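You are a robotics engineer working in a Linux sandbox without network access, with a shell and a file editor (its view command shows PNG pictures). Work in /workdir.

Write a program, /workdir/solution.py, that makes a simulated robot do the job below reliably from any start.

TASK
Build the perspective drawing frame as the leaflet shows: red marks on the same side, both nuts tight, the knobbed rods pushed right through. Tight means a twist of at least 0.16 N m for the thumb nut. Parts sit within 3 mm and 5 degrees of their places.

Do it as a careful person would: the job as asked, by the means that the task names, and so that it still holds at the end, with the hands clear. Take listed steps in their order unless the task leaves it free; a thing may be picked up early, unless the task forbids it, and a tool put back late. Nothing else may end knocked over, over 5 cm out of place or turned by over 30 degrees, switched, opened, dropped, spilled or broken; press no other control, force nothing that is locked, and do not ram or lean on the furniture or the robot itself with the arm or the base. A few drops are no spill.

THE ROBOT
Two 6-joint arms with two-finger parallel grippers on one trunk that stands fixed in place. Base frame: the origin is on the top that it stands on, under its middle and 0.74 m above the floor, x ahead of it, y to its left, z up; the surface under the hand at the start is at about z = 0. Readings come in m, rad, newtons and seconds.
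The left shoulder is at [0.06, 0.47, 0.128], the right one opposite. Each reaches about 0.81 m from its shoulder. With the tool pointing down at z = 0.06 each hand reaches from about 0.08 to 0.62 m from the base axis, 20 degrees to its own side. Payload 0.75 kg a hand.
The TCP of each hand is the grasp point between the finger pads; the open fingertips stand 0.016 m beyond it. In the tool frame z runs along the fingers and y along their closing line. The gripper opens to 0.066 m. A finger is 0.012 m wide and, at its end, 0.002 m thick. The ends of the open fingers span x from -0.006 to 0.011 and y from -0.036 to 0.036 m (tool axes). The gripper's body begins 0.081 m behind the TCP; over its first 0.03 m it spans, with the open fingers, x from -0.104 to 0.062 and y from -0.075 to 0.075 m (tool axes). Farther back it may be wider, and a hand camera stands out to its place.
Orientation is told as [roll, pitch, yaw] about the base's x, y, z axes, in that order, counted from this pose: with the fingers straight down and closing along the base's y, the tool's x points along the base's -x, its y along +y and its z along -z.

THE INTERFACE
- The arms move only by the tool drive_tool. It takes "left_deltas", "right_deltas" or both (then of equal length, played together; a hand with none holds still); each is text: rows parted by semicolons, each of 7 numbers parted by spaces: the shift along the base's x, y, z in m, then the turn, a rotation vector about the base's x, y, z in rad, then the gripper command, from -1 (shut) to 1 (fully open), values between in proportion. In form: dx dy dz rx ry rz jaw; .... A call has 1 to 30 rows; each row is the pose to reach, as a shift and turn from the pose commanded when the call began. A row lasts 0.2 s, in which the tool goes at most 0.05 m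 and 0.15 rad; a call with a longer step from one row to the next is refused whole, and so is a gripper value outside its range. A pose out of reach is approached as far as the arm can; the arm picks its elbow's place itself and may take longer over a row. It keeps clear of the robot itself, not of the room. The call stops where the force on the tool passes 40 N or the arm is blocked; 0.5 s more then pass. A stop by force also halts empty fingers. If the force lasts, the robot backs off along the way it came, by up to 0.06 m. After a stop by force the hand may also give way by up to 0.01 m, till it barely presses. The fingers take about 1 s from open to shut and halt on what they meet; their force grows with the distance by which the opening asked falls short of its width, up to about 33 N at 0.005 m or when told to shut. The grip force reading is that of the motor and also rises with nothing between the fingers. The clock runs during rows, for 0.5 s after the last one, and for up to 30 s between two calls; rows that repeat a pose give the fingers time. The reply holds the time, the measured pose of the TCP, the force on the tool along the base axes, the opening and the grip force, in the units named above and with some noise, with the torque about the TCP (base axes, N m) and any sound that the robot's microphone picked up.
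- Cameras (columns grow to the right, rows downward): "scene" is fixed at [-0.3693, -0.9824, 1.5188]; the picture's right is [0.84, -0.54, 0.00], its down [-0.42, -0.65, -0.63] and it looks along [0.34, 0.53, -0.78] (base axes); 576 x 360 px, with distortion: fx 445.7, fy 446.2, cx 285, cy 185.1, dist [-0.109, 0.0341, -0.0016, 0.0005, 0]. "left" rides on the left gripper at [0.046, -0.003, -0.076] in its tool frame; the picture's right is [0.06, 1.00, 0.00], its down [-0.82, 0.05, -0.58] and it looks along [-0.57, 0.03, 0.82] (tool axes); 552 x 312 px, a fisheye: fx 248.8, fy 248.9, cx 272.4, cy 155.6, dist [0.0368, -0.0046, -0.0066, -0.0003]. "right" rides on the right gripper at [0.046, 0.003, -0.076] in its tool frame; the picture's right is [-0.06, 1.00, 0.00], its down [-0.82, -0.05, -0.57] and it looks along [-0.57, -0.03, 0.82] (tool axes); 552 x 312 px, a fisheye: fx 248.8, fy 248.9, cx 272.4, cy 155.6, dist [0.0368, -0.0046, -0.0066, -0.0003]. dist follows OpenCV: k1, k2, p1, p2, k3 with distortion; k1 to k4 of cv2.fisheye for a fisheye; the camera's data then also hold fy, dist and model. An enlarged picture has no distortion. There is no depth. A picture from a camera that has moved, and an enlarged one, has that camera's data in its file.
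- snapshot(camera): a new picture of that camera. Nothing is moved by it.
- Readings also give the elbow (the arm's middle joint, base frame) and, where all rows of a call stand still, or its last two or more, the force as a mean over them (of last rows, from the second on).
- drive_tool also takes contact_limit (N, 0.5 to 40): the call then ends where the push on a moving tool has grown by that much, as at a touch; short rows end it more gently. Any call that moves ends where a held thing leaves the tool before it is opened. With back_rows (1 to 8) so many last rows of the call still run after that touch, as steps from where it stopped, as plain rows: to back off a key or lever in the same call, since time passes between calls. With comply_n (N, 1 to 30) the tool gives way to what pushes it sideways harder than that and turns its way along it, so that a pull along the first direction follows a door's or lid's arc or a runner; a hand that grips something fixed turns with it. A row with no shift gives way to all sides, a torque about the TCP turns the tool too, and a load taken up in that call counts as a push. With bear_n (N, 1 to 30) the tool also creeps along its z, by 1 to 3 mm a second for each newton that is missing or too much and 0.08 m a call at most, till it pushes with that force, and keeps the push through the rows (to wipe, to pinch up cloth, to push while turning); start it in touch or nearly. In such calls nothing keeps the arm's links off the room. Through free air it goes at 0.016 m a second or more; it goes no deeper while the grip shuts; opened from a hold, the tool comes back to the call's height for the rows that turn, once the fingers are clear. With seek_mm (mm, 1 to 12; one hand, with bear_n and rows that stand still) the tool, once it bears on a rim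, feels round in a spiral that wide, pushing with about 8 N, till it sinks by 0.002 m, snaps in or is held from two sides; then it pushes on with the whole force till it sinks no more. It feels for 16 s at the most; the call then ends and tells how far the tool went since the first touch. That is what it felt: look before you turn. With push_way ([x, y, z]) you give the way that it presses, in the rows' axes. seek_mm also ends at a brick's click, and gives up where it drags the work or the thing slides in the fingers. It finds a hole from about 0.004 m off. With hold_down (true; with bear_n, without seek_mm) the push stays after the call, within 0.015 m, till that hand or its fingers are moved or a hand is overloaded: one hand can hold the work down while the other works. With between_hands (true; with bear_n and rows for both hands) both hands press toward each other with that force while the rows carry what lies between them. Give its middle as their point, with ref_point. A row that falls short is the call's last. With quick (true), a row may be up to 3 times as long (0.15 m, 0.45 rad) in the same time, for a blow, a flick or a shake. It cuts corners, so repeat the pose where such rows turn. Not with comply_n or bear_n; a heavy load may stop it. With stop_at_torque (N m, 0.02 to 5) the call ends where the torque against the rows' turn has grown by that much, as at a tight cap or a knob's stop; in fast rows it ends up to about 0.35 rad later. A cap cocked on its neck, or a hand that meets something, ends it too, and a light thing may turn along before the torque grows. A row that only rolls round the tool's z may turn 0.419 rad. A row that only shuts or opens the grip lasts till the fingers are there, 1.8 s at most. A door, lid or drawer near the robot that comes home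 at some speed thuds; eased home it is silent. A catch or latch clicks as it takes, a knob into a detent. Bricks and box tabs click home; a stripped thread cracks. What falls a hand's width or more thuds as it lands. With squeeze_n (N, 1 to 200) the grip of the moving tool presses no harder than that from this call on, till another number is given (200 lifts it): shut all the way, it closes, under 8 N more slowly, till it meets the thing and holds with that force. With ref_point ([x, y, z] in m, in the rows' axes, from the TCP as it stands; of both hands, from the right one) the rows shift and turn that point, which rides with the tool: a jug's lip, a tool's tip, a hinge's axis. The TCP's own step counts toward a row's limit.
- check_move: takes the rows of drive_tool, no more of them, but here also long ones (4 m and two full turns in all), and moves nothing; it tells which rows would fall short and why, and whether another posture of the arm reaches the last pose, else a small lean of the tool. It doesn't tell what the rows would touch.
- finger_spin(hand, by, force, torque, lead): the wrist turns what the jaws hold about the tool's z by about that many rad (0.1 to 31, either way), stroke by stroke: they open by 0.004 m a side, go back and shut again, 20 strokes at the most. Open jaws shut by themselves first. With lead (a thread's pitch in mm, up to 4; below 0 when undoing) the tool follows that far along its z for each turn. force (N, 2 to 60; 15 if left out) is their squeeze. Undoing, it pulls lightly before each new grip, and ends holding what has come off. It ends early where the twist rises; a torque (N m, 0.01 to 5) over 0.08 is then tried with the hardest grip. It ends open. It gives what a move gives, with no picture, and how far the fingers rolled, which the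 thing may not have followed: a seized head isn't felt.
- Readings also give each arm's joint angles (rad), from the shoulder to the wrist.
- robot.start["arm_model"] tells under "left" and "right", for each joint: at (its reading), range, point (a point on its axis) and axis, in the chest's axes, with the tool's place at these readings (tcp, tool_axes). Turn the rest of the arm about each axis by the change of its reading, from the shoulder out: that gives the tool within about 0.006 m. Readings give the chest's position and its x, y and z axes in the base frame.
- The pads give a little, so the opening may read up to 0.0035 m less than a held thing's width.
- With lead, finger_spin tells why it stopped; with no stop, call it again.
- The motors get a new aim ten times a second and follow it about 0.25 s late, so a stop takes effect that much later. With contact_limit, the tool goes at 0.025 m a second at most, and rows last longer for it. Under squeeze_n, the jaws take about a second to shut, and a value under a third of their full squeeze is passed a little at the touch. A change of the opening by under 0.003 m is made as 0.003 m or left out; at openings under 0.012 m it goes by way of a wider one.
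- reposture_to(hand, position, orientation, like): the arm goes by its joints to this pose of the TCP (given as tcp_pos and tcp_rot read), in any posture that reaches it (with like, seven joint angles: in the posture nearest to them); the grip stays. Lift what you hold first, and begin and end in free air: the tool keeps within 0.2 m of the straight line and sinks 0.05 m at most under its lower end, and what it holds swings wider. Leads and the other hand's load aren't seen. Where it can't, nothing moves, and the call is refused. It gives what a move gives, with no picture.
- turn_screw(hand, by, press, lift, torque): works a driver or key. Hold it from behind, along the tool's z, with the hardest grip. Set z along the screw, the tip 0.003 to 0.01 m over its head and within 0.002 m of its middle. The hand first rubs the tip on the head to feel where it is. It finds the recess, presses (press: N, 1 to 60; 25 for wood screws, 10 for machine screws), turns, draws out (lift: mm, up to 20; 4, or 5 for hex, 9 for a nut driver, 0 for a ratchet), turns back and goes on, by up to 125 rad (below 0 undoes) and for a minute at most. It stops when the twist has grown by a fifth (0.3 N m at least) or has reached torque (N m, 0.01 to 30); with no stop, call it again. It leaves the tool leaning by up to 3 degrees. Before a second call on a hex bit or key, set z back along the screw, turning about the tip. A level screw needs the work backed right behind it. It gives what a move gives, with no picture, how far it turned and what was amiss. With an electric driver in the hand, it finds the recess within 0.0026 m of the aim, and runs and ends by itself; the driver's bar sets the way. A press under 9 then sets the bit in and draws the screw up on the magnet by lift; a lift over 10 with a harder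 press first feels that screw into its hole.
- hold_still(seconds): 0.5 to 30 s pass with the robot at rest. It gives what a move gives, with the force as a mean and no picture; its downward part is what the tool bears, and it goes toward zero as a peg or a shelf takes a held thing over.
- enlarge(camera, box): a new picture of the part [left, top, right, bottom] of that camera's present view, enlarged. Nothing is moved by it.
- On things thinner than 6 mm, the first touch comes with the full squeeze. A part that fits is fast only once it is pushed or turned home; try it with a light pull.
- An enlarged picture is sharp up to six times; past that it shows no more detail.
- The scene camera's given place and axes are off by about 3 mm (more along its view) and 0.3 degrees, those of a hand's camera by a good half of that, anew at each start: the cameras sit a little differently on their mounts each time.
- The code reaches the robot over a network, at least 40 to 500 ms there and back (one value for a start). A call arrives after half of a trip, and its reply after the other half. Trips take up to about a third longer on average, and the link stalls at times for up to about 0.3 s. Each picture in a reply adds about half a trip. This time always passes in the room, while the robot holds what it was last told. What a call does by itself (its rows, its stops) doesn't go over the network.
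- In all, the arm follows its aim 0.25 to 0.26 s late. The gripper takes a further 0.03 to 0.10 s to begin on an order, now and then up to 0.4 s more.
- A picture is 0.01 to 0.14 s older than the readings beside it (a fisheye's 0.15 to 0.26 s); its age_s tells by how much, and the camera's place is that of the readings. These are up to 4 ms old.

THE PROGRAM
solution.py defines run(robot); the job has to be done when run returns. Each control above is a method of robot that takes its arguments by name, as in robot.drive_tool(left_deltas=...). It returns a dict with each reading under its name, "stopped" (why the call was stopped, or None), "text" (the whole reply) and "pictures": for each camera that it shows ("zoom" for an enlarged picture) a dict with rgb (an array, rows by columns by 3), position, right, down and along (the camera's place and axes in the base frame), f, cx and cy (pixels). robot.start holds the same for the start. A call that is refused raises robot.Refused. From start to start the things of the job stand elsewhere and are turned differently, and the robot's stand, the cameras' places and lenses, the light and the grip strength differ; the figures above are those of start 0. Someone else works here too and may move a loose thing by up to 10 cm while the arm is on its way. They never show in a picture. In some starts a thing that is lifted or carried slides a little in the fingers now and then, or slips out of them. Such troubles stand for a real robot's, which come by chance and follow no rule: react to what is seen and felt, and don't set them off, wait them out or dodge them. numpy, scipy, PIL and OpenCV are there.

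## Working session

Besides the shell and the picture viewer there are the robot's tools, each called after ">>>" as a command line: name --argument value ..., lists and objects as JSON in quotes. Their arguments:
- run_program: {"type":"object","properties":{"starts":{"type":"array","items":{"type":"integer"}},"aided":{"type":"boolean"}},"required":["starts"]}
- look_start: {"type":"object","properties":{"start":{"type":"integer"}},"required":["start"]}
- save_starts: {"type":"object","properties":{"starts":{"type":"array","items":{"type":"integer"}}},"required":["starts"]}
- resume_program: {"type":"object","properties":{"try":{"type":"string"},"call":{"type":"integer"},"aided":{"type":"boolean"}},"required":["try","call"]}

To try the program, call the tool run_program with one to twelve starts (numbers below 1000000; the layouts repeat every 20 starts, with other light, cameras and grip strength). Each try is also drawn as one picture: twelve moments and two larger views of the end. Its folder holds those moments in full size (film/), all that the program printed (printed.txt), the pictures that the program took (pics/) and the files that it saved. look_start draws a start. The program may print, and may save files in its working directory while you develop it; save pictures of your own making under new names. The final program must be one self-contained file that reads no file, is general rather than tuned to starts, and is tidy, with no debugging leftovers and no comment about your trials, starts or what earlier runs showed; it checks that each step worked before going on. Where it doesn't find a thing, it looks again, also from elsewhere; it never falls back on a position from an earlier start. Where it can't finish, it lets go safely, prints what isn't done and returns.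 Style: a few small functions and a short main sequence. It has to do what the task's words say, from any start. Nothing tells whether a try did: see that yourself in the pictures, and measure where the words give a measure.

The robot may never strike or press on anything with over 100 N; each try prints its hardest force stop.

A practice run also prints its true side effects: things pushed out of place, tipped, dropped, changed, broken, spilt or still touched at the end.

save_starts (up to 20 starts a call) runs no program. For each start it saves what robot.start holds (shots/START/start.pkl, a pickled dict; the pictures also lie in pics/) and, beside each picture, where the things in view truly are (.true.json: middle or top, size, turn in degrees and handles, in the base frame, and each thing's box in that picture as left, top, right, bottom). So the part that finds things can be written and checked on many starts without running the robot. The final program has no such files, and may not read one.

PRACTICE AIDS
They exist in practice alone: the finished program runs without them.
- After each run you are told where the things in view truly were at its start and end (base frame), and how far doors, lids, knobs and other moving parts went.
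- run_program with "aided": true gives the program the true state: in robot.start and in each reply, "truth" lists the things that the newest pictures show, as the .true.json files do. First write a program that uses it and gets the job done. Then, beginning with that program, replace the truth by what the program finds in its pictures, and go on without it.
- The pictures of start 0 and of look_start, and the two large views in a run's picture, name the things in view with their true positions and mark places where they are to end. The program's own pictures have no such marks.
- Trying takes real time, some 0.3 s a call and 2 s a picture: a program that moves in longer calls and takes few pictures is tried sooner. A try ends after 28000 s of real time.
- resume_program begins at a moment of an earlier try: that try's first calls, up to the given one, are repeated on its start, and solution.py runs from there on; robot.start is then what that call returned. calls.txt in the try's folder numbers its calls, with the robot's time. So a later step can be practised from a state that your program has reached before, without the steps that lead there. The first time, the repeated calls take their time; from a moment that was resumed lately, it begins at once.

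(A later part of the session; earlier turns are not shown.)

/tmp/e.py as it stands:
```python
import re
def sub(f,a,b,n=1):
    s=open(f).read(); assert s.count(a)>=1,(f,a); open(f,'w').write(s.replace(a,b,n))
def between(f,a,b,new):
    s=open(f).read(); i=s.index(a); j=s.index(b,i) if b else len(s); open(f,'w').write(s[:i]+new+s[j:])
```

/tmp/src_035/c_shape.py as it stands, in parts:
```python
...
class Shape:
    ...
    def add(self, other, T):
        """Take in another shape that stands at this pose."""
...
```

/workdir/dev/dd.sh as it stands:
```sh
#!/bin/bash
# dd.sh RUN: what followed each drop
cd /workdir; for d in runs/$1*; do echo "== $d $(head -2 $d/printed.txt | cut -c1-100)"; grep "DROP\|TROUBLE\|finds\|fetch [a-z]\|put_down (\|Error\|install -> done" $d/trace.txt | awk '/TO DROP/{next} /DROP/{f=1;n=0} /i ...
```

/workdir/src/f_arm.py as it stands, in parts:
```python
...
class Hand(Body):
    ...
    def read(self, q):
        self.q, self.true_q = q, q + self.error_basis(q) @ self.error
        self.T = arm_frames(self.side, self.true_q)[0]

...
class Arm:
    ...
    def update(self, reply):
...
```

```bash
cd /workdir; cat src/k_build.py
```

```text
# ---------------------------------------------------------------- handling the parts

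Seat = collections.namedtuple("Seat", "parent pose mouths stride play sag", defaults=[np.eye(4)])
FULL_GRIP, LIGHT_GRIP = 200, 12
IN_HAND = spread((1.5, 0.5, 1.5), (1, 2.5, 1))
SLID = spread((4, 0.5, 6), (1, 8, 1))


def reach_for(world, arm, thing, hold):
    """Bring the open fingers round the thing, looking at it on the way."""
    world.park(world.other(arm))
    arm.jaw = min(hold.width + GAPE, OPEN)
    world.travel(arm, thing.world @ hold.pose @ shift(-Z * BACK))
    world.confirm(arm, thing, (thing.world @ hold.pose)[:3, 3], 0.55)
    back = -(thing.world @ hold.pose)[:3, 2] * 0.01
    arm.settle(shift(back * 3.5) @ thing.world @ hold.pose, back)
    world.confirm(arm, thing, (thing.world @ hold.pose)[:3, 3], 0.35)
    end = thing.world @ hold.pose
    arm.go(arm.run_up(shift(back * 3) @ end, back) + arm.line(shift(back * 3) @ end, end, 0.006))
    if hold.overlap < 0.004:
        arm.glide(shift(-Z * 0.004) @ end, 0.002, push=np.r_[-2 * Z, 0, 0, 0])


def close_on(arm, part, width, squeeze):
    """Shut the fingers, which have to meet the part at its width."""
    arm.grip(0, squeeze_n=squeeze)
    if not max(width - 0.005, 0.0015) < arm.opening < width + 0.003:
        arm.grip(width + GAPE)
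        arm.glide(arm.hand.T @ shift(-Z * BACK))
        raise Trouble(f"the fingers missed the {part.name}")
    arm.held_width = arm.opening


def fetch(world, part, carry):
    """Grip the part."""
    arm, hold, world.in_work = carry.arm, carry.hold, part
    reach_for(world, arm, part, hold)
    off = gap(np.eye(4), inv(arm.hand.T) @ part.world @ hold.pose)
    close_on(arm, part, hold.width, FULL_GRIP)
    part.origin = part.destination = (part.parent, part.T)
    part.T, part.parent, arm.held = twist(off * (1, 0, 1, 0, 1, 0)) @ inv(hold.pose), arm.hand, part
    world.belief.reset(part, in_axes(part.T, IN_HAND))


def pick_up(world, part, carry):
    fetch(world, part, carry)
    carry.arm.glide(shift(Z * LIFT) @ carry.arm.hand.T)


def let_go(world, arm, parent, T, doubt, back=BACK):
    """Open the fingers on a part that now stands at T on the parent, and draw the hand back."""
    part = arm.held
    arm.relax()
    arm.grip(arm.opening + GAPE if arm.holding else OPEN)
    part.T, part.parent, arm.held = T, parent, None
    world.belief.reset(part, doubt)
    arm.glide(arm.hand.T @ shift(-Z * back))


def look_at_held(world, view, part, loose):
    """Correct the pose of a part in the fingers, also if it has slid or swung; tells whether it was seen."""
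    T = part.T
    for doubt, degrees in [(IN_HAND * loose, 0)] + [(SLID, degrees) for degrees in (0, 14, -14, 28, -28)]:
        part.T = turn(Y * degrees * DEG) @ T
        world.belief.loosen(part, in_axes(part.T, doubt))
        least = 0.75 if degrees else 0.6
        if world.fit(view, part, least).share >= least:
            return True
    part.T = T
    world.belief.reset(part, in_axes(T, IN_HAND))
    return False


def put_down(world, arm, goal):
    """Stand the held part on a flat top."""
    part = arm.held
    world.travel(arm, shift(Z * LIFT) @ goal @ inv(part.T))
    view = arm.picture(goal[:3, 3], 0.6)
    world.fit(view, world.named("board")[0])
    look_at_held(world, view, part, 1.0)
    end = goal @ inv(part.T)
    arm.settle(shift(Z * 0.008) @ end, Z * 0.01)
    arm.glide(shift(-Z * 0.001) @ end, 0.003, push=np.r_[-2 * Z, 0, 0, 0])
    off = gap(goal, part.world)
    if norm(off[:3]) > 0.008:
        raise Trouble(f"the {part.name} does not come down where it should")
    spot = shift(off[:3] * (1, 1, 0)) @ goal
    let_go(world, arm, None, spot, in_axes(pose(spot[:3, :3]), spread((2, 2, 0), (0, 0, 2))))


def set_aside(world, part, planned):
    """Move a loose part to where planned bodies neither touch it nor wall it in; tells whether it was moved."""
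    def safe(T):
        return merged(planned).apart(part.shape, T, 0.02) > 0.016 and plan_carry(world, part, T, [T], planned=planned).cost < limit

    limit = plan_carry(world, part, part.world, [part.world]).cost + 5
    if limit == np.inf or safe(part.world):
        return False
    for spots in free_spots(world, part, [rest_of(part)], part.middle, planned):
        spots = [spot @ twin for spot in spots if safe(spot) for twin in part.kind.twins]
        carry = spots and plan_carry(world, part, part.world, spots)
        if carry and carry.cost < limit + 1:
            pick_up(world, part, carry)
            put_down(world, carry.arm, spots[carry.goal])
            return True
    return False


# ---------------------------------------------------------------- fitting a part into its seat

PECKS = np.array([(0, 0)] * 3 + sorted(itertools.product((0, -1, 1), repeat=2), key=norm)[1:] + [(-2, 0), (2, 0), (0, -2), (0, 2)])
PRESSES = ((3, 0, 1.5), (5, 0, 2.5), (6, 3, 3.5), (6, 6, 4), (9, 6, 4), (9, 3, 4.5), (12, 0, 4.5))  # N; mm of wiggle; mm left at most


class Fitting:
    """A held part on its way into its seat, along its own z."""

    slack, height = 1.5 * MM, 0

    def __init__(self, world, arm, seat, twin):
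        self.world, self.arm, self.part, self.seat, self.twin = world, arm, arm.held, seat, twin
        skin = self.part.shape.skin
        self.tip, self.foot = Z * skin[:, 2].min(), skin[skin[:, 2] < skin[:, 2].min() + 1e-4]

    @property
    def goal(self):
        return self.seat.parent.world @ self.seat.pose @ self.twin

    @property
    def axis(self):
        return self.goal[:3, 2]

    @property
    def entrance(self):
        return apply(self.goal, self.tip + Z * self.seat.mouths[0])

    @property
    def short(self):
        """How far the part has yet to go, at the point of its foot that lags most."""
        return apply(inv(self.goal) @ self.part.world, self.foot)[:, 2].max() - self.tip[2]

    def past(self, mouth):
        return self.short < mouth - self.slack

    def hand_at(self, short, aside=(0, 0)):
        return self.goal @ shift((*aside, short)) @ inv(self.part.T)

    def hand_home(self):
        return self.hand_at(0)

    def push(self, force):
        return np.r_[-force * self.axis, 0, 0, 0]

    def look(self, half_angle, loose):
        """Correct the poses of the part and its seat; tells whether both were seen."""
        eye, grip = self.arm.camera.world[:3, 3], self.arm.hand.T[:3, 3]
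        view = self.arm.picture(eye + unit(self.entrance - eye) + unit(grip - eye) * (half_angle > 0.4), half_angle)
        self.world.nudged(self.seat.parent, 0.8 * self.seat.parent.built)
        marks = self.seat.parent.chain()[::-1] + [t for t in self.world.things if t.built and t.name in ("upright", "rail")]
        found = [self.world.fit(view, mark).share >= 0.6 for mark in dict.fromkeys(marks) if mark is not self.part]
        if "rod" in self.part.name and self.short > self.seat.mouths[0]:
            look_at_held(self.world, view, self.part, loose)
            swing_to_tip(view, self.part, grip)
        return look_at_held(self.world, view, self.part, loose) and any(found)

    def line_up(self, mouth, careful):
        """Bring the part just before a mouth of its seat, and look."""
        for half_angle, loose in ((0.6, 0.3), (0.3, 0.05)) if careful else ((0.35, 0.5),):
            tip = apply(self.part.T, self.tip) * (mouth == self.seat.mouths[0])
            self.arm.settle(self.hand_at(mouth + 0.001 + 2 * self.slack), self.axis * 0.009, tip)
            self.look(half_angle, loose)

    def peck(self, mouth, aside):
        """Push at a mouth, a little aside of its middle; tells whether the part went in."""
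        start, end = self.hand_at(mouth + 0.003, aside), self.hand_at(mouth - 0.005, aside)
        self.arm.go(self.arm.run_up(start, self.axis * 0.009) + self.arm.line(start, end, 0.002), self.push(0))
        return self.past(mouth - 0.0005)

    def enter(self, mouth):
        """Peck at a mouth and round it, till the part goes in."""
        for count, aside in enumerate(PECKS * self.seat.stride):
            self.line_up(mouth, careful=count % 4 == 0)
            if self.peck(mouth, aside):
                return True
        return False

    def wiggle(self, force, radius):
        """Circle under a push, so that the part frees itself where it has caught."""
        short, turns = self.short, np.linspace(0, 1, 24)
        ring = radius * np.minimum(4 * turns, 1)[:, None] * np.column_stack([f(4.5 * math.pi * turns) for f in (np.cos, np.sin)])
        self.arm.go([self.arm.joints_for(self.hand_at(short, aside)) for aside in [*ring, ring[-1] / 2, (0, 0)]], self.push(force))

    def press_home(self):
        """Push the part in, freeing it where it catches; tells whether it is seen to be home."""
        for force, radius, left in PRESSES:
            if not (self.past(self.seat.mouths[0]) or self.enter(self.seat.mouths[0])):
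                return False
            if radius:
                self.wiggle(force - 1, radius * MM)
            self.arm.glide(self.hand_home(), 0.005, push=self.push(force))
            self.look(0.6, 1.0)
            if self.short < left * MM:
                return True
        return False

    def go_on(self):
        """Like press_home, for a part that has been gripped anew in its seat."""
        return self.press_home()

    def finish(self):
        """Let go of the part, which is in its seat, and see that it stays."""
        let_go(self.world, self.arm, self.seat.parent, self.seat.pose @ self.seat.sag, self.seat.play)
        self.world.confirm(self.arm, self.part, self.entrance, 0.6)

    def back_out(self):
        """Draw the part out of its seat."""
        self.arm.relax()
        self.arm.glide(shift(self.axis * max(self.seat.mouths[0] + HOVER - self.short, 0)) @ self.arm.hand.T, push=self.push(0))


class Planting(Fitting):
    """A plain rod on its way into its loose hole. Slid down along one wall, it stays upright enough for the rail to catch it."""

    def hand_home(self):
        return shift(3 * MM * self.seat.parent.world[:3, 1]) @ self.hand_at(0)


class Threading(Fitting):
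    """A knobbed rod on its way through the uprights. It goes by feel, as a level push could slide the board."""

    slack = 3.5 * MM

    def look(self, half_angle, loose):
        return super().look(half_angle, 0.03 if self.past(self.seat.mouths[0]) else loose)

    def approach(self, short):
        if self.short > short + 2 * self.slack:
            self.arm.glide(self.hand_at(short))
            self.look(0.6, 1.0)

    def peck(self, mouth, aside):
        start = self.hand_at(mouth + 2 * self.slack, aside)
        self.arm.go(self.arm.run_up(start, self.axis * 0.009), self.push(0))
        return self.arm.feel(start, self.hand_at(mouth - 3 * self.slack, aside))

    def press_home(self):
        for mouth in self.seat.mouths:
            if not self.past(mouth):
                self.approach(mouth + HOVER)
                if not self.enter(mouth):
                    return False
        self.approach(0.02)
        self.arm.feel(self.arm.hand.T, self.hand_at(-self.slack))
        self.look(0.6, 1.0)
        return self.short < 2 * self.slack

    def go_on(self):
        """The rod is set level first, as it would bind in its hole."""
        self.arm.glide(self.hand_at(self.short), 0.002)
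        return self.press_home()


WRIST_ROLL, PITCH, THREAD, NUT_GAPE = 2.8, 1 * MM, 6.8 * MM, 50 * MM
TIGHT, WRIST_FRICTION, MARGIN = 0.16, 0.12, 0.06


class Screwing(Fitting):
    """A thumb nut on its way down its stud."""

    height, stud_end = THREAD, 0

    def peck(self, mouth, aside):
        """The nut is on if the hand sinks deeper than it did on the stud's end."""
        super().peck(mouth, aside)
        level = arm_frames(self.arm.side, self.arm.hand.q)[0][2, 3]
        self.stud_end = max(self.stud_end, level)
        note('   nut level %.1f below %.1f' % (level * 1e3, (self.stud_end - level) * 1e3))
        return level < self.stud_end - 1.3 * MM

    def press_home(self):
        mouth = self.seat.mouths[0]
        self.line_up(mouth, careful=False)
        self.peck(mouth, (0, 4.5 * MM))
        return self.enter(mouth)

    def go_on(self):
        self.height = norm(self.part.origin[1][:3, 3] - self.seat.pose[:3, 3])
        return True

    def leave(self, back):
        let_go(self.world, self.arm, self.seat.parent, self.seat.pose @ shift(Z * self.height), self.seat.play, back)

    def grip_anew(self, roll, squeeze):
        """Let go, roll the wrist and grip the nut again."""
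        arm, nut = self.arm, self.part
        self.leave(0.02)
        arm.jaw = NUT_GAPE
        arm.roll(roll)
        self.world.confirm(arm, nut, nut.middle, 0.4)
        heading = turn(Z * (yaw_of(inv(nut.world) @ arm.hand.T) - math.pi))
        arm.settle(nut.world @ at(0, 0, 20.5) @ heading @ pose(DOWN), self.axis * 0.012)
        close_on(arm, nut, 24 * MM, squeeze)
        nut.origin, arm.held = (nut.parent, nut.T), nut
        nut.attach(arm.hand)
        arm.follow(arm.line(arm.hand.T, shift(-Z * PITCH) @ arm.hand.T, 0.008), self.push(1))

    def tighten(self):
        """Turn on in small steps till the twist is ample or the knurl starts to slip; tells whether the nut is tight."""
        arm, felt, narrowest = self.arm, [0, 0, 0], self.arm.opening
        while len(felt) < 45 and felt[-3] < TIGHT + WRIST_FRICTION + MARGIN and arm.opening < narrowest + 0.45 * MM:
            if arm.roll(0.035):
                break
            felt, narrowest = sorted(felt + [arm.twist]), min(narrowest, arm.opening)
            note('      tw %.2f' % arm.twist, 'q6 %.1f' % (arm.hand.q[5] / DEG), arm.reply.get('sound'), arm.opening)
        return felt[-3] > TIGHT + WRIST_FRICTION

    def finish(self):
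        """Spin the nut down with a light grip, and tighten it with the full one on the same flats of its knurl."""
        arm = self.arm
        arm.grip(0, squeeze_n=LIGHT_GRIP)
        for _ in range(14):
            first = arm.rolled
            seated = arm.roll(WRIST_ROLL - first, 0.25, stop_at_torque=0.05)
            self.height = max(self.height - (arm.rolled - first) / (2 * math.pi) * PITCH, 0)
            note('   stroke', f1(self.off), 'op', arm.opening, 'tw %.2f' % arm.twist, 'height %.1f' % (self.height * 1e3), seated)
            if seated:
                self.grip_anew(-math.pi * (arm.rolled > 0.5), FULL_GRIP)
                if self.tighten():
                    note('TIGHT', 'TOO HIGH' if self.height > 2.5 * MM else '')
                    self.height = 0
                    return self.leave(BACK)
            self.grip_anew(-WRIST_ROLL - arm.rolled, LIGHT_GRIP)
        self.leave(BACK)
        raise Trouble("a nut does not get tight")


FITTINGS = {"rod": Planting, "knobbed rod": Threading, "nut": Screwing}


# ---------------------------------------------------------------- building

def seat_poses(part, seat):
    return seat.parent.world @ seat.pose @ part.kind.twins


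def held_plan(world, arm, goals, depth):
    """How the part can be brought to one of the goal poses as it is held."""
    return plan_carry(world, arm.held, None, goals, depth, [arm], [Hold(inv(arm.held.T), arm.opening + 0.002, 0, 0)])


def fit_in(world, arm, seat):
    """Put the held part into the seat."""
    part, carry = arm.held, held_plan(world, arm, seat_poses(arm.held, seat), seat.mouths[0])
    if carry.arm is None:
        raise Trouble(f"the {part.name} cannot be brought to its seat as it is held")
    fitting = FITTINGS.get(part.name, Fitting)(world, arm, seat, part.kind.twins[carry.goal])
    if part.name == "nut":
        fitting.twin = turn(Z * (SIDE[arm.side] * arm.joints_for(fitting.hand_at(0))[5] + WRIST_ROLL)) @ fitting.twin
    part.destination = (seat.parent, seat.pose @ shift(Z * fitting.height))
    world.travel(arm, fitting.hand_at(seat.mouths[0] + HOVER))
    try:
        if not fitting.look(0.6, 1.0):
            raise Trouble(f"the {part.name} or its seat cannot be seen")
        if not fitting.press_home():
            raise Trouble(f"the {part.name} does not go into its seat")
    except Trouble:
        if arm.holding:
            fitting.back_out()
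        elif isinstance(fitting, Threading) and fitting.past(seat.mouths[0]):
            part.destination = (seat.parent, seat.pose @ shift(Z * fitting.short))
        raise
    fitting.finish()


def push_home(world, part, seat, halfway=None):
    """Take a new grip on a part that is on its way into its seat, and finish."""
    short = norm(part.T[:3, 3] - seat.pose[:3, 3])
    carry = plan_carry(world, part, part.world, seat_poses(part, seat)[:1], short, ways=part.kind.holds)
    if carry.arm is None:
        raise Trouble(f"the {part.name} cannot be gripped to push it home")
    fetch(world, part, carry)
    world.belief.reset(part, in_axes(part.T, IN_HAND / 10))
    arm, fitting = carry.arm, FITTINGS.get(part.name, Fitting)(world, carry.arm, seat, np.eye(4))
    with contextlib.suppress(Trouble):
        if fitting.go_on():
            return fitting.finish()
    if arm.holding and halfway:
        fitting.seat = halfway
        arm.glide(fitting.hand_at(0), push=fitting.push(0))
        fitting.finish()
    elif arm.holding:
        let_go(world, arm, seat.parent, inv(seat.parent.world) @ part.world, spread(2, 1))
    raise Trouble(f"the {part.name} cannot be pushed home")


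def best_carry(world, parts, seat):
    plans = [(plan_carry(world, part, part.world, seat_poses(part, seat), seat.mouths[0], ways=part.kind.holds), part) for part in parts]
    return min(plans, key=lambda plan: plan[0].cost)


def leave_at(world, arm, parent, T):
    """Leave the held part at this pose on the parent: in a hole of the stand, or resting on a top."""
    if parent and parent.name == "stand":
        fit_in(world, arm, Seat(parent, T, [30 * MM - apply(T, arm.held.shape.skin)[:, 2].min()], 1 * MM, spread(0.5, 2)))
    else:
        put_down(world, arm, parent.world @ T if parent else T)


def take_one(world, parts, seats):
    """Pick up the part that is best placed for one of the seats; if none is, move one to a better place first."""
    for _ in range(4):
        for seat in seats:
            carry, part = best_carry(world, parts, seat)
            if carry.arm:
                pick_up(world, part, carry)
                return carry.arm
        relays = [(plan_relay(world, part, seat_poses(part, seats[0])[0], seats[0].mouths[0]), part) for part in parts]
        relay, part = min(relays, key=lambda plan: plan[0].cost)
        if not relay.carry:
            break
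        pick_up(world, part, relay.carry)
        leave_at(world, relay.carry.arm, relay.parent, relay.pose)
    raise Trouble(f"no way is found to bring a {parts[0].name} to its seat")


def install(world, name, *seats):
    """Build in one part of this name, from whatever state an earlier attempt has left. A second seat lies halfway in."""
    parts, home = [part for part in world.named(name) if not part.built], seats[0]
    part, seat = next((part for part in parts if part.parent is home.parent), None), None
    if part is None:
        arm = next((arm for arm in world.arms if arm.held), None) or take_one(world, parts, seats)
        part = arm.held
        seat = next((seat for seat in seats if held_plan(world, arm, seat_poses(part, seat), seat.mouths[0]).arm), home)
        fit_in(world, arm, seat)
    if seat is not home:
        push_home(world, part, *seats)
    part.seat = home


def steps(world):
    """The leaflet's steps: the name of a part, its seat, and a seat halfway in for a part that may need a new grip there."""
    board, rail, post = (world.named(name)[0] for name in ("board", "rail", "post"))
    in_one_hole = in_axes(at(0, 0, -99), spread((0.4, 0.4, 3), (2, 0.7, 0))), at(0, 0, 99) @ turn(Y * 5 * DEG) @ at(0, 0, -99)
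    for x in (91, -91):
        yield "upright", Seat(board, at(x, 65, 37), [24 * MM], 0.6 * MM, spread((0.4, 0.4, 0.2), (0.4, 0.4, 1.5)))
    for x in (40, 0, -40):
        yield "rod", Seat(board, at(x, 75, 13), [24 * MM], 1.5 * MM, spread(0.3, (2.5, 2.5, 0)))
    yield "rail", Seat(board, at(0, 69, 157), [24 * MM], 1.5 * MM, spread(0.4, 1))
    for x in (91, -91):
        yield "nut", Seat(rail, at(x, -4, 16), [8.5 * MM], 1.3 * MM, spread((0.4, 0.4, 1), (0.5, 0.5, 0)))
    for z in (77, 117):
        yield ("knobbed rod", Seat(board, at(-110, 65, 0) @ lying(z), [212 * MM, 30 * MM], 1.6 * MM, spread((0.4, 0.4, 3), (0.2, 0.2, 0))),
               Seat(board, at(-8, 65, 0) @ lying(z), [110 * MM], 1.6 * MM, *in_one_hole))
    yield "post", Seat(board, at(0, -75, 25), [14 * MM], 0.6 * MM, spread(0.4, 1))
    yield "peep sight", Seat(post, at(0, 0, 31.8), [16 * MM], 0.6 * MM, spread(0.4, 1))
```

```bash
cd /workdir; cat dev/dj.py; N=9 dev/dd.sh 040_start385; N=9 dev/dd.sh 040_start384;  N=9 dev/dd.sh 040_start387
```

```text
# ---- dev: drop and recover parts again and again, without building
def main(L):
    w=World(L); find_all(w); bring_board(w); rng=np.random.default_rng(int(L.start['left_tcp_pos'][0]*1e5))
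    S={}
    for name,*seats in steps(w): S.setdefault(name,[]).append(seats)
    board=w.named('board')[0]
    S['nut']=[[s._replace(parent=board,pose=at(0,69,157)@s.pose)] for s, in S['nut']]
    S['peep sight']=[[s._replace(parent=board,pose=at(0,-75,25)@s.pose)] for s, in S['peep sight']]
    for name,k,times in [('nut',0,3),('peep sight',0,2),('rod',0,1),('upright',0,1)]:
        seats=S[name][0]; part=w.named(name)[k]
        def take(w):
            return next((a for a in w.arms if a.held),None) or take_one(w,[part],seats)
        try:
            for n in range(times+1):
                arm=persist(w,take); note('install -> done')
                if n==times:
                    if name in ('rod','upright'): persist(w,install,name,*seats)
                    else: put_back(w,arm); arm.rise(HIGH)
                    break
                DROP['left']=int(rng.integers(4,24))
                try:
                    c=held_plan(w,arm,seat_poses(part,seats[0]),seats[0].mouths[0]); f=Fitting(w,arm,seats[0],part.kind.twins[c.goal or 0])
                    w.travel(arm,shift(Z*0.05)@f.hand_at(seats[0].mouths[0]+HOVER)); drop_now(arm)
                except Trouble:
                    if DROP['left'] is not None: drop_now(arm)
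                recover(w,False)
        except Trouble as t:
            print('SKIP',name,t); note('TROUBLE in SKIP',name,t); DROP['left']=None
            for a in w.arms:
                if a.held: a.grip(OPEN); a.held=None
                a.rise(HIGH)
            w.things.remove(part); w.in_work=None
    withdraw(w)
ATTEMPTS=3
== runs/040_start385 SKIP nut no way is found to bring a nut to its seat
SKIP peep sight no way is found to bring a peep sight to its seat
[72] DROP nut (286 -62.5 270.5)
[104] finds -> nut (258 -105.6 13.7) z (-0.4 -0.9 0.0)
[128] finds -> nut (257 -104.3 9.7) z (-0.4 -0.9 -0.0)
[183] T SKIP nut no way is found to bring a nut to its seat
[185] fetch peep sight (262 239.8 45.0) z (-0.0 -0.0 1.0) by left tilt 16 w 5 cost 1.0
[193 ok
[194] DROP peep sight (235 154.8 111.6)
[219] finds -> peep sight (269 172.5 1.5) z (1.0 0.2 0.0)
[234] finds -> peep sight (268 171.2 2.9) z (1.0 0.2 0.0)
[291] T SKIP peep sight no way is found to bring a peep sight to its seat
[293] fetch rod (280 381.1 85.0) z (-0.0 0.0 1.0) by left tilt 8 w 5 cost 0.1
[301 ok
[302] DROP rod (299 349.1 280.2)
[321] finds -> rod (219 328.0 15.5) z (0.9 0.3 0.2)
[337] finds -> rod (219 327.0 15.6) z (0.9 0.3 0.2)
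[337] fetch rod (219 327.0 15.6) z (0.9 0.3 0.2) by left tilt -90 w 5 cost 10.9
[345] put_down (245 56.0 27.5)
[353] fetch rod (190 0.3 27.9) z (-0.7 -0.7 0.0) by left tilt -90 w 5 cost 9.8
[361 ok
[383] DROP upright (399 334.3 154.4)
[402] finds -> upright (422 245.2 11.4) z (0.2 -1.0 0.0)
[414] finds -> upright (421 243.7 12.7) z (0.2 -1.0 -0.0)
[414] fetch upright (421 243.7 12.7) z (0.2 -1.0 -0.0) by left tilt -75 w 26 cost 10.7
[422 ok
== runs/040_start384 SKIP nut no way is found to bring a nut to its seat
[78] DROP nut (296 -62.7 274.0)
[108] finds -> nut (351 -129.9 6.9) z (0.0 -0.3 -0.9)
[134] finds -> nut (350 -130.8 10.4) z (-0.0 -0.3 -0.9)
[190] T SKIP nut no way is found to bring a nut to its seat
[192] fetch peep sight (316 293.0 45.0) z (-0.0 0.0 1.0) by left tilt 16 w 5 cost 1.6
[200 ok
[201] DROP peep sight (301 214.0 103.4)
[222] finds -> peep sight (343 217.8 1.9) z (1.0 0.1 0.0)
[237] finds -> peep sight (341 218.9 2.8) z (1.0 0.1 0.0)
[237] fetch peep sight (341 218.9 2.8) z (1.0 0.1 0.0) by left tilt -60 w 36 cost 10.6
[240] T fetch the peep sight is not where it was
[270] finds -> peep sight (390 180.6 2.9) z (1.0 0.1 -0.0)
[283] finds -> peep sight (393 177.4 0.6) z (1.0 0.1 0.0)
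[283] fetch peep sight (392 176.9 0.3) z (1.0 0.1 0.0) by left tilt -90 w 36 cost 11.6
[293] put_down (168 -22.3 27.5)
[308 ok
[309] DROP peep sight (179 -6.5 93.5)
[332] finds -> peep sight NOT FOUND
[362] finds -> peep sight (180 -1.6 27.4) z (0.5 0.9 0.0)
[378] finds -> peep sight (179 -0.4 24.0) z (0.5 0.9 0.0)
[378] fetch peep sight (179 -0.4 24.3) z (0.5 0.9 0.0) by left tilt -45 w 36 cost 11.1
[387 ok
[410] DROP rod (278 359.7 293.2)
[428] finds -> rod (229 266.5 16.8) z (0.4 0.9 0.2)
[445] finds -> rod (227 268.4 15.6) z (0.4 0.9 0.2)
[445] fetch rod (227 268.4 15.6) z (0.4 0.9 0.2) by left tilt -90 w 5 cost 10.8
[453] put_down (190 -54.0 27.5)
[460] fetch rod (188 25.5 27.9) z (0.0 1.0 0.0) by left tilt -75 w 5 cost 10.0
[470 ok
[494] DROP upright (299 442.7 253.4)
[514] finds -> upright (300 463.1 93.9) z (0.1 0.3 1.0)
[531] finds -> upright (300 467.8 93.4) z (0.1 0.3 1.0)
[531] fetch upright (300 467.8 93.4) z (0.1 0.3 1.0) by left tilt 16 w 26 cost 0.6
[539 ok
== runs/040_start387 
[97] DROP nut (239 -5.3 164.6)
[123] finds -> nut (255 -105.9 7.2) z (0.0 -0.0 -1.0)
[143] finds -> nut (253 -105.2 6.1) z (0.0 -0.0 -1.0)
[143] fetch nut (253 -105.2 6.1) z (0.0 -0.0 -1.0) by right tilt -135 w 24 cost 11.4
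[151] put_down (356 -381.4 11.7)
[159] fetch nut (349 -375.3 11.3) z (-0.7 0.7 0.0) by right tilt 45 w 24 cost 10.6
[167] put_down (190 0.5 25.0)
[174] fetch nut (190 1.0 33.9) z (0.0 0.0 1.0) by right tilt 0 w 24 cost 1.1
[181 ok
[182] DROP nut (268 -31.4 234.4)
[209] finds -> nut (302 -15.8 44.5) z (0.0 0.0 -1.0)
[228] finds -> nut (302 -15.6 45.3) z (0.0 0.0 -1.0)
[228] fetch nut (302 -15.6 45.3) z (0.0 0.0 -1.0) by right tilt 135 w 24 cost 11.5
[236] put_down (223 -168.6 11.7)
[243] fetch nut (229 -175.8 11.3) z (0.7 -0.7 0.0) by right tilt -45 w 24 cost 10.6
[251] put_down (189 0.1 25.0)
[259] fetch nut (187 0.6 33.9) z (0.0 0.0 1.0) by right tilt 0 w 24 cost 1.1
[267 ok
[268] DROP nut (224 -1.1 142.0)
[295] finds -> nut (224 -0.5 33.7) z (-0.1 -0.0 1.0)
[313] finds -> nut (224 0.2 33.5) z (-0.1 -0.0 1.0)
[313] fetch nut (224 0.2 33.5) z (-0.1 -0.0 1.0) by right tilt 0 w 24 cost 1.3
[322 ok
[340] DROP peep sight (285 144.0 123.9)
[365] finds -> peep sight (309 138.5 49.7) z (1.0 0.1 0.3)
[383] finds -> peep sight (310 137.8 49.8) z (0.9 0.1 0.3)
[383] fetch peep sight (310 137.8 49.8) z (0.9 0.1 0.3) by left tilt 16 w 5 cost 1.4
[393 ok
[394] DROP peep sight (184 59.5 150.1)
[423] finds -> peep sight NOT FOUND
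[453] finds -> peep sight (166 23.3 26.1) z (-0.2 -1.0 0.0)
[470] finds -> peep sight (167 23.5 26.2) z (-0.2 -1.0 -0.0)
[470] fetch peep sight (167 23.7 26.2) z (-0.2 -1.0 -0.0) by right tilt -90 w 36 cost 11.7
[481] put_down (128 -47.3 27.5)
[488] fetch peep sight (149 -25.3 27.5) z (0.7 0.7 0.0) by left tilt -45 w 36 cost 10.7
[498 ok
[514] DROP rod (416 340.3 270.9)
[535] finds -> rod (356 282.7 27.9) z (0.6 0.8 -0.0)
[548] finds -> rod (359 282.7 32.6) z (-0.6 -0.8 -0.0)
[548] fetch rod (359 282.7 32.6) z (-0.6 -0.8 -0.0) by left tilt -75 w 5 cost 7.1
[557 ok
[579] DROP upright (490 224.3 294.1)
[594] finds -> upright (576 321.4 11.5) z (0.7 0.7 0.0)
[609] finds -> upright (577 321.9 17.3) z (0.7 0.7 0.0)
[609] fetch upright (577 321.9 17.3) z (0.7 0.7 0.0) by left tilt -90 w 26 cost 10.4
[636] fetch upright (468 386.0 80.5) z (-0.0 -0.0 1.0) by left tilt 16 w 26 cost 0.5
[644 ok
```

```bash
cd /workdir; ls runs/035_start324 | head -20; head -c 1500 runs/035_start324/calls.txt; echo; tail -n 5 runs/035_start324/calls.txt | cut -c1-300; cat dev/trace.py; cat dev/log.py; cat dev/bo.sh
```

```text
calls.txt
film
film.png
log.pkl
o0007.jpg
o0009.jpg
o0010.jpg
o0011.jpg
o0013.jpg
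o0015.jpg
o0017.jpg
o0020.jpg
o0022.jpg
o0023.jpg
o0024.jpg
o0026.jpg
o0028.jpg
o0030.jpg
o0034.jpg
o0036.jpg
1 0.8 s reposture_to
2 1.6 s reposture_to
3 3.4 s drive_tool
4 5.1 s drive_tool
5 11.8 s drive_tool
6 16.5 s drive_tool
7 16.6 s enlarge
8 20.6 s drive_tool
9 20.6 s enlarge
10 20.8 s enlarge
11 21.0 s enlarge
12 23.8 s drive_tool
13 23.9 s enlarge
14 27.2 s drive_tool
15 27.3 s enlarge
16 31.0 s drive_tool
17 31.1 s enlarge
18 33.2 s drive_tool
19 37.7 s drive_tool
20 37.8 s enlarge
21 41.8 s drive_tool
22 41.9 s enlarge
23 42.1 s enlarge
24 42.2 s enlarge
25 45.1 s drive_tool
26 45.2 s enlarge
27 48.3 s drive_tool
28 48.4 s enlarge
29 52.1 s drive_tool
30 52.2 s enlarge
31 84.2 s drive_tool
32 91.0 s drive_tool
33 93.2 s drive_tool
34 93.2 s enlarge
35 100.5 s drive_tool
36 100.6 s enlarge
37 123.5 s drive_tool
38 129.2 s drive_tool
39 129.3 s enlarge
40 132.5 s drive_tool
41 134.1 s drive_tool
42 140.1 s drive_tool
43 141.1 s drive_tool
44 142.5 s drive_tool
45 144.1 s drive_tool
46 144.1 s enlarge
47 152.5 s drive_tool
48 155.7 s drive_tool
49 155.8 s enlarge
50 159.2 s drive_tool
51 160.8 s drive_tool
52 167.4 s drive_tool
53 168.3 s drive_tool
54 169.5 s drive_tool
55 170.9 s drive_tool
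56 172.5 s drive_tool
57 172.6 s enlarge
58 178.4 s drive_tool
59 178.5 s enlarge
60 181.9 s drive_tool
61 183.5 s drive_tool
62 190.1 s drive_tool
63 191.1 s drive_tool
64 192.1 s drive_tool
65 193.5 s drive_tool
66 195.0 s drive_tool
67 195.1 s enlarge
68 197.8 s drive_tool
69 205.1 s drive_tool
70 205.9 s drive_tool
71 205.9 s enlarge
72 208.7 s drive_tool
73 208.8 s enlarge
74 212.8 
820 1574.5 s drive_tool
821 1582.1 s drive_tool
822 1582.8 s drive_tool
823 1582.9 s enlarge
824 1590.8 s drive_tool

# ---- development tracing
import traceback, os
TR=open('trace.txt','w'); ST=dict(n=0,L=None,view=None,drawn=[],t0=time.process_time())
def note(*a):
    print(f"[{len(ST['L'].log)-1} {ST['L'].last['time']:.0f}s]",*a,file=TR,flush=True)
def f1(v,k=1e3): return '('+' '.join(f'{x*k:.1f}' for x in v)+')'
def d6(d): return f1(d[:3])+f1(d[3:],1/DEG)
def overlay():
    v=ST['view']
    if v is None: return
    im=np.ascontiguousarray((255*(v.rgb[...,::-1]/255)**0.75).astype(np.uint8))
    for px,good in ST['drawn']:
        for p,g in zip(px,good): cv2.circle(im,(int(round(p[0])),int(round(p[1]))),0 if g else 1,(0,255,0) if g else (0,0,255),-1)
    cv2.putText(im,str(v.call),(4,18),0,0.6,(0,255,255),2); cv2.imwrite(f'o{v.call:04d}.jpg',im,[1,88]); ST['view']=None; ST['drawn']=[]
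_pic=Arm.picture
def pic_(self,point,half):
    overlay(); v=_pic(self,point,half); v.call=len(ST['L'].log)-1; ST['view']=v; return v
Arm.picture=pic_
_bfit=Belief.fit
def bfit_(self,view,body,others,least):
    before=inv(view.camera.world)@body.world; f=_bfit(self,view,body,others,least)
    c=body.shape.skin.mean(0); d=np.r_[view.camera.world[:3,:3]@(apply(f.result,c)-apply(before,c)),view.camera.world[:3,:3]@gap(before,f.result)[3:]]
    if f.seen>0 or view is ST['view']: note(f'   fit@{view.call} {body.name} {f.share:.2f}x{f.seen:.0f} moved {d6(d)}','' if f.share>=least else 'REJECTED')
    if view is ST['view']:
        b=Body('b',body.shape,view.camera.world@f.result); t=edge_points(view,b,[o for o in others if o is not body])
        if len(t):
            _,px,n,dk=image_edges(view,b,t); off,w=nearest_edges(edge_strength(view,px,n,dk,2),1.2); ST['drawn'].append((px,(w>0)&(np.abs(off)<1.5)))
    return f
Belief.fit=bfit_
Fitting.off=property(lambda s:apply(inv(s.goal)@s.part.world,s.tip)-s.tip)
_res=Arm.resume
def res_(self):
    a=self.reply; _res(self); note('   resume',self.side[0],d6(gap(read_pose(a,self.side),read_pose(self.reply,self.side))),'REFUSED' if a is self.reply else '','OUT OF REACH' if 'out of reach' in a['text'] else '')
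Arm.resume=res_
_lsq=least_squares
def least_squares(*a,**k):
    r=_lsq(*a,**k)
    if norm(r.fun)>0.001: note('   limit',f1(r.fun[:3]),f1(r.fun[3:],20/DEG),r.active_mask)
    return r
_follow=Arm.follow
def follow_(self,joints,push=None,**o):
    r=_follow(self,joints,push,**o); T=arm_frames(self.side,joints[-1])[0]
    note(f'   {self.side[0]} n{len(joints)} to {f1(T[:3,3])} miss {d6(gap(T,self.hand.T))} F{f1(self.force,1)} op {self.opening*1e3:.1f}','sag('+' '.join(f'{v*1e3:.0f}' for v in self.sag)+')' if push is None else 'push',r or ''); return r
Arm.follow=follow_
def traced(owner,name,show=lambda *a,**k:'',after=lambda r,*a,**k:None):
    f=getattr(owner,name) if owner else globals()[name]
    def g(*a,**k):
        s=show(*a,**k)
        if s is not None: note(name,s)
        try: r=f(*a,**k)
        except Trouble as e: note('TROUBLE in',name,e); raise
        s=after(r,*a,**k)
        if s is not None: note(name,'->',s)
        return r
    setattr(owner,name,g) if owner else globals().__setitem__(name,g)
def where(t): return f'{t.name} {f1(t.middle)} yaw {yaw_of(t.world)/DEG:.1f} z {f1(t.world[:3,2],1)}'
def tilt_(h): return round(math.copysign(angle(h.pose[:3,2],-Z),-h.pose[2,0])/DEG)
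traced(None,'fetch',lambda w,p,c:f'{where(p)} by {c.arm.side} tilt {tilt_(c.hold)} w {c.hold.width*1e3:.0f} cost {c.cost:.1f} cpu {time.process_time()-ST["t0"]:.0f}',lambda r,w,p,c:f'opening {c.arm.opening*1e3:.1f}')
traced(None,'put_down',lambda w,a,g:f1(g[:3,3]))
traced(None,'push_board',lambda w,b,s:f'{s.side} {f1(s.track[0][:2])} {s.track[0][2]/DEG:.0f} to {f1(s.track[-1][:2])} {s.track[-1][2]/DEG:.0f} at {f1(s.spot[:3,3])} pusher {[np.allclose(p,s.pusher) for p in PUSHERS].index(True)} cpu {time.process_time()-ST["t0"]:.0f}',lambda r,w,b,s:f'{f1(b.T[:2,3])} {yaw_of(b.T)/DEG:.0f}')
traced(None,'install',lambda w,n,*a,**k:dump(w) or '===== '+n,lambda r,*a,**k:'done')
traced(Search,'finds',lambda *a,**k:None,lambda r,s,*a,**k:where(s.thing) if r else f'{s.thing.name} NOT FOUND')
traced(None,'recover',lambda w,keep:f'keep={keep}')
traced(None,'bring_board',lambda w:dump(w) or '=====')
traced(None,'true_up',lambda w:dump(w) or '=====')
traced(None,'push_home',lambda w,p,*a:p.name)
traced(Search,'stays',lambda *a:None,lambda r,s:None if r else s.thing.name+' GONE')
traced(Fitting,'enter',lambda f,*a:None,lambda r,f,m:f'{m*1e3:.0f} {r} {f1(f.off)}')
traced(Fitting,'wiggle',lambda f,*a:f'{a} at {f1(f.off)}')
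traced(Fitting,'press_home',lambda f,*a:None,lambda r,f:f'{r} {f1(f.off)}')
_stt=swing_to_tip
def swing_to_tip(view,rod,pivot):
    a=rod.world; _stt(view,rod,pivot); note('   tip swung',f1(rod.world[:3,3]-a[:3,3]))
for C in (Fitting,Threading): traced(C,'peck',lambda f,*a:None,lambda r,f,m,a:f'{f.part.name} aside {f1(a)} {r} {f1(f.off)}')
traced(Threading,'press_home',lambda f,*a:None,lambda r,f:f'{r} {f1(f.off)}')
traced(Fitting,'back_out',lambda f:f1(f.off))
traced(Fitting,'look',lambda *a:None,lambda r,f,*a:f'{r} off {f1(f.off)}{f1(gap(np.eye(4),inv(f.goal)@f.part.world)[3:],1/DEG)}')
import io, base64, zlib, sys
class _P(pickle.Pickler):
    def persistent_id(s,o):
        if o is ST['L']: return ('robot',)
        if isinstance(o,type) and o.__name__ in globals() and globals()[o.__name__] is o: return ('class',o.__name__)
        if isinstance(o,Kind): return ('kind',next(n for n,k in KINDS.items() if k is o))
        if isinstance(o,Shape): return ('shape',next((n for n,k in KINDS.items() if k.shape is o),None))
        if isinstance(o,dict) and 'pictures' in o: return ('reply',)
class _U(pickle.Unpickler):
    def persistent_load(s,p):
        return {'robot':lambda:ST['L'],'class':lambda:globals()[p[1]],'kind':lambda:KINDS[p[1]],'shape':lambda:KINDS[p[1]].shape if p[1] else robot_shape(),'reply':lambda:ST['L'].start}[p[0]]()
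def dump(w):
    if ST['L'].log[-1][0]!='drive_tool': w.arms[0].grip(w.arms[0].jaw)
    b=io.BytesIO(); _P(b).dump((w,LENS_DATA,ST['L'].base+len(ST['L'].log)-1)); open(f"state{ST['L'].base+len(ST['L'].log)-1:04d}.b64",'wb').write(base64.b64encode(zlib.compress(b.getvalue())))
STATE=None
def old_state(w):
    w.in_work=getattr(w,'in_work',None)
    for a in w.arms: a.sag_doubt=getattr(a,'sag_doubt',1.0)
    for step in itertools.islice(steps(w),sum(t.__dict__.get('built',0) for t in w.things)):
        min((t for t in w.named(step[0]) if t.__dict__.get('built')),key=lambda t:norm(t.T[:3,3]-step[1].pose[:3,3])).seat=step[1]
def main(L): _run(L)
def resumed(w): build(w); persist(w,true_up); withdraw(w)
_run=run
def run(robot):
    global LENS_DATA
    L=ST['L']=Log(robot); L.base=0
    try:
        if STATE:
            w,LENS_DATA,L.base=_U(io.BytesIO(zlib.decompress(base64.b64decode(STATE[min(STATE,key=lambda t:abs(t-robot.start['time']))])))).load()
            L.start={**robot.start,'pictures':{k:{**v,'rgb':np.zeros((312,552,3))} for k,v in LENS_DATA.items()}}; [setattr(t,'seat',t.__dict__.get('seat')) for t in w.things]; old_state(w); w.now()
            try: resumed(w)
            except Trouble as t: print('Not done:',t)
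        else:
            LENS_DATA={s:{k:v for k,v in robot.start['pictures'][s].items() if k!='rgb'} for s in SIDE}; main(L)
    except Exception: traceback.print_exc(); traceback.print_exc(file=TR)
    finally: overlay(); L.save(); note('cpu',time.process_time()-ST['t0']); TR.close()

import pickle, time
class Log:
    def __init__(s,robot):
        s.robot=robot; s.log=[]; s.start=s.last=robot.start; s.Refused=robot.Refused; s.add('start',{},robot.start)
    def add(s,name,kw,r):
        d={k:v for k,v in r.items() if k!='pictures'}
        d['pictures']={c:{k:v for k,v in p.items() if k!='rgb'} for c,p in r.get('pictures',{}).items()}
        s.log.append((name,kw,d))
        if 'left_tcp_pos' in r: s.last=r
    def __getattr__(s,name):
        f=getattr(s.robot,name)
        def g(**kw):
            r=f(**kw); s.add(name,kw,r); return r
        return g
    def save(s): pickle.dump(s.log,open('log.pkl','wb'))
def text(rows): return "; ".join(" ".join(f"{v:.5f}" for v in r) for r in rows)
def tool(p,yaw=0,tilt=0): return pose(rot(Z*yaw)@rot(-Y*tilt)@DOWN,p)
np.set_printoptions(precision=1,suppress=True,linewidth=200)
BOARDS=[[0.271, -0.028], [0.309, 0.025], [0.334, -0.016], [0.384, 0.043], [0.226, 0.078], [0.342, 0.003], [0.361, -0.023], [0.247, 0.069], [0.371, -0.044], [0.308, 0.022], [0.252, 0.072], [0.238, 0.032], [0.331, -0.044], [0.27, 0.011], [0.189, 0.087], [0.205, 0.03], [0.171, 0.011], [0.357, -0.127], [0.287, 0.029], [0.384, -0.003]]
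def layout(robot):
    b=[t['centre'][:2] for t in robot.start['truth'] if 'board' in t['name']][0]
    return int(np.argmin(np.linalg.norm(np.array(BOARDS)-b,axis=1)))
#!/bin/bash
# bo.sh RUN: troubles and outcome of each start of a batch
cd /workdir; for d in runs/$1*; do echo "== $d $(cat $d/printed.txt | head -3 | cut -c1-150)"; grep "TROUBLE\|GONE\|NOT FOUND\|Error\|TOO HIGH\|REFUSED\|OUT OF\|push_home [^k]\|left the tool" $d/trace.txt | awk '{k=$1; if(k!=l)print; l=k}' | cut -c1-${W:-125} | head -${N:-6}; done
```

```bash
cd /workdir; cat src/[a-y]_*.py > /tmp/all.py; for w in 120 130 140; do echo $w $(awk -v w=$w 'length>w' /tmp/all.py | wc -l); done; wc -l /tmp/all.py; python3 -m pyflakes /tmp/all.py 2>&1 | head; cat dev/tru2.py; cat dev/e.py
```

```text
120 78
130 23
140 3
2380 /tmp/all.py
python3.13: No module named pyflakes
"""tru2.py run names from to: truth in the board's frame after every call"""
import sys,pickle,glob,numpy as np
L=pickle.load(open(glob.glob(f'/workdir/runs/{sys.argv[1]}*')[0]+'/log.pkl','rb')); B=None; last=None
for k,(n,kw,d) in enumerate(L):
    tr=d.get('truth') or []
    for t in tr:
        if 'board' in t['name']: B=t
    if int(sys.argv[3])<=k<=int(sys.argv[4]):
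        c,s=np.cos(np.radians(B['yaw'])),np.sin(np.radians(B['yaw'])); out=[]
        for t in tr:
            if any(w in t['name'] for w in sys.argv[2].split(',')):
                p=(np.array(t['centre'])-[*B['centre'][:2],0])*1e3; q=(c*p[0]+s*p[1],-s*p[0]+c*p[1],p[2])
                if abs(q[0])<300 and abs(q[1])<150: out.append(f"{t['name'].split()[0][:3]}({q[0]:.0f} {q[1]:.0f} {q[2]:.0f} t{t['tilt']} y{t['yaw']-B['yaw']:.0f})")
        line=f"{B['centre'][:2]} {B['yaw']} "+' '.join(out)
        if out and line!=last: print(k,n[0],line)
        last=line
import re
def _p(f): return f if '/' in f else f'/workdir/src/{f}.py'
def sub(f,a,b,n=1):
    f=_p(f); s=open(f).read(); assert s.count(a)>=1,(f,a); open(f,'w').write(s.replace(a,b,n))
def between(f,a,b,new):
    f=_p(f); s=open(f).read(); i=s.index(a); j=s.index(b,i) if b else len(s); open(f,'w').write(s[:i]+new+s[j:])
```

```bash
cd /workdir; cp -r src keep/src_040; cat > dev/unused.py <<'E'
import ast,sys,collections
s=open(sys.argv[1]).read(); t=ast.parse(s); use=collections.Counter(); defs=set()
for n in ast.walk(t):
    if isinstance(n,ast.Name): (defs.add(n.id) if isinstance(n.ctx,ast.Store) else use.update([n.id]))
    if isinstance(n,ast.Attribute): (defs.add(n.attr) if isinstance(n.ctx,ast.Store) else use.update([n.attr]))
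    if isinstance(n,(ast.FunctionDef,ast.ClassDef)): defs.add(n.name)
    if isinstance(n,ast.arg): defs.add(n.arg)
    if isinstance(n,ast.alias): defs.add(n.asname or n.name)
print('unused',sorted(d for d in defs if not use[d]))
import builtins
print('undefined',sorted({n.id for n in ast.walk(t) if isinstance(n,ast.Name)}-defs-set(dir(builtins))))
for f in ast.walk(t):
    if isinstance(f,ast.FunctionDef):
        names={n.id for n in ast.walk(f) if isinstance(n,ast.Name) and isinstance(n.ctx,ast.Load)}
        un=[a.arg for a in f.args.args if a.arg not in names and a.arg!='self']+[n.id for n in ast.walk(f) if isinstance(n,ast.Name) and isinstance(n.ctx,ast.Store) and n.id not in names and n.id!='_']
        if un: print('local',f.name,un)
        if f.end_lineno-f.lineno>22: print('long',f.name,f.end_lineno-f.lineno)
E
python3 dev/unused.py /tmp/all.py; for f in src/*.py; do awk -v f=$(basename $f .py) 'length>120{print f":"FNR" "length}' $f; done | tr '\n' ';'
```

```text
unused ['_', 'result']
undefined ['f1', 'note', 'trouble']
long plan_carry 24
long plan_relay 23
long guesses 23
long route 25
b_kin:37 124;c_shape:24 126;d_parts:92 127;d_parts:95 128;d_parts:97 121;d_parts:102 121;d_parts:118 140;d_parts:119 134;d_parts:133 129;d_parts:140 138;d_parts:153 126;d_parts:158 160;d_parts:161 129;e_vision:130 126;e_vision:170 129;e_vision:180 138;e_vision:201 122;e_vision:275 123;e_vision:319 123;f_arm:91 121;f_arm:144 127;f_arm:148 140;f_arm:151 125;f_arm:155 126;f_arm:160 139;f_arm:164 126;f_arm:197 127;f_arm:201 122;g_room:43 131;g_room:46 124;g_room:50 129;g_room:57 121;h_world:6 126;h_world:42 131;h_world:75 124;h_world:130 129;h_world:132 123;h_world:177 122;h_world:189 122;h_world:194 136;h_world:221 132;h_world:222 128;h_world:230 125;i_carry:57 140;i_carry:61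 147;i_carry:84 123;i_carry:96 134;i_carry:99 146;i_carry:107 123;i_carry:153 122;j_board:11 126;j_board:50 135;j_board:72 122;j_board:127 128;j_board:162 123;j_board:169 127;k_build:96 131;k_build:113 131;k_build:114 134;k_build:161 124;k_build:192 129;k_build:193 131;k_build:220 128;k_build:224 129;k_build:310 121;k_build:327 130;k_build:399 137;k_build:406 122;k_build:429 121;k_build:443 125;k_build:445 126;k_build:454 139;l_check:6 122;l_check:8 123;l_check:29 135;l_check:30 125;m_main:33 127;m_main:48 123;
```

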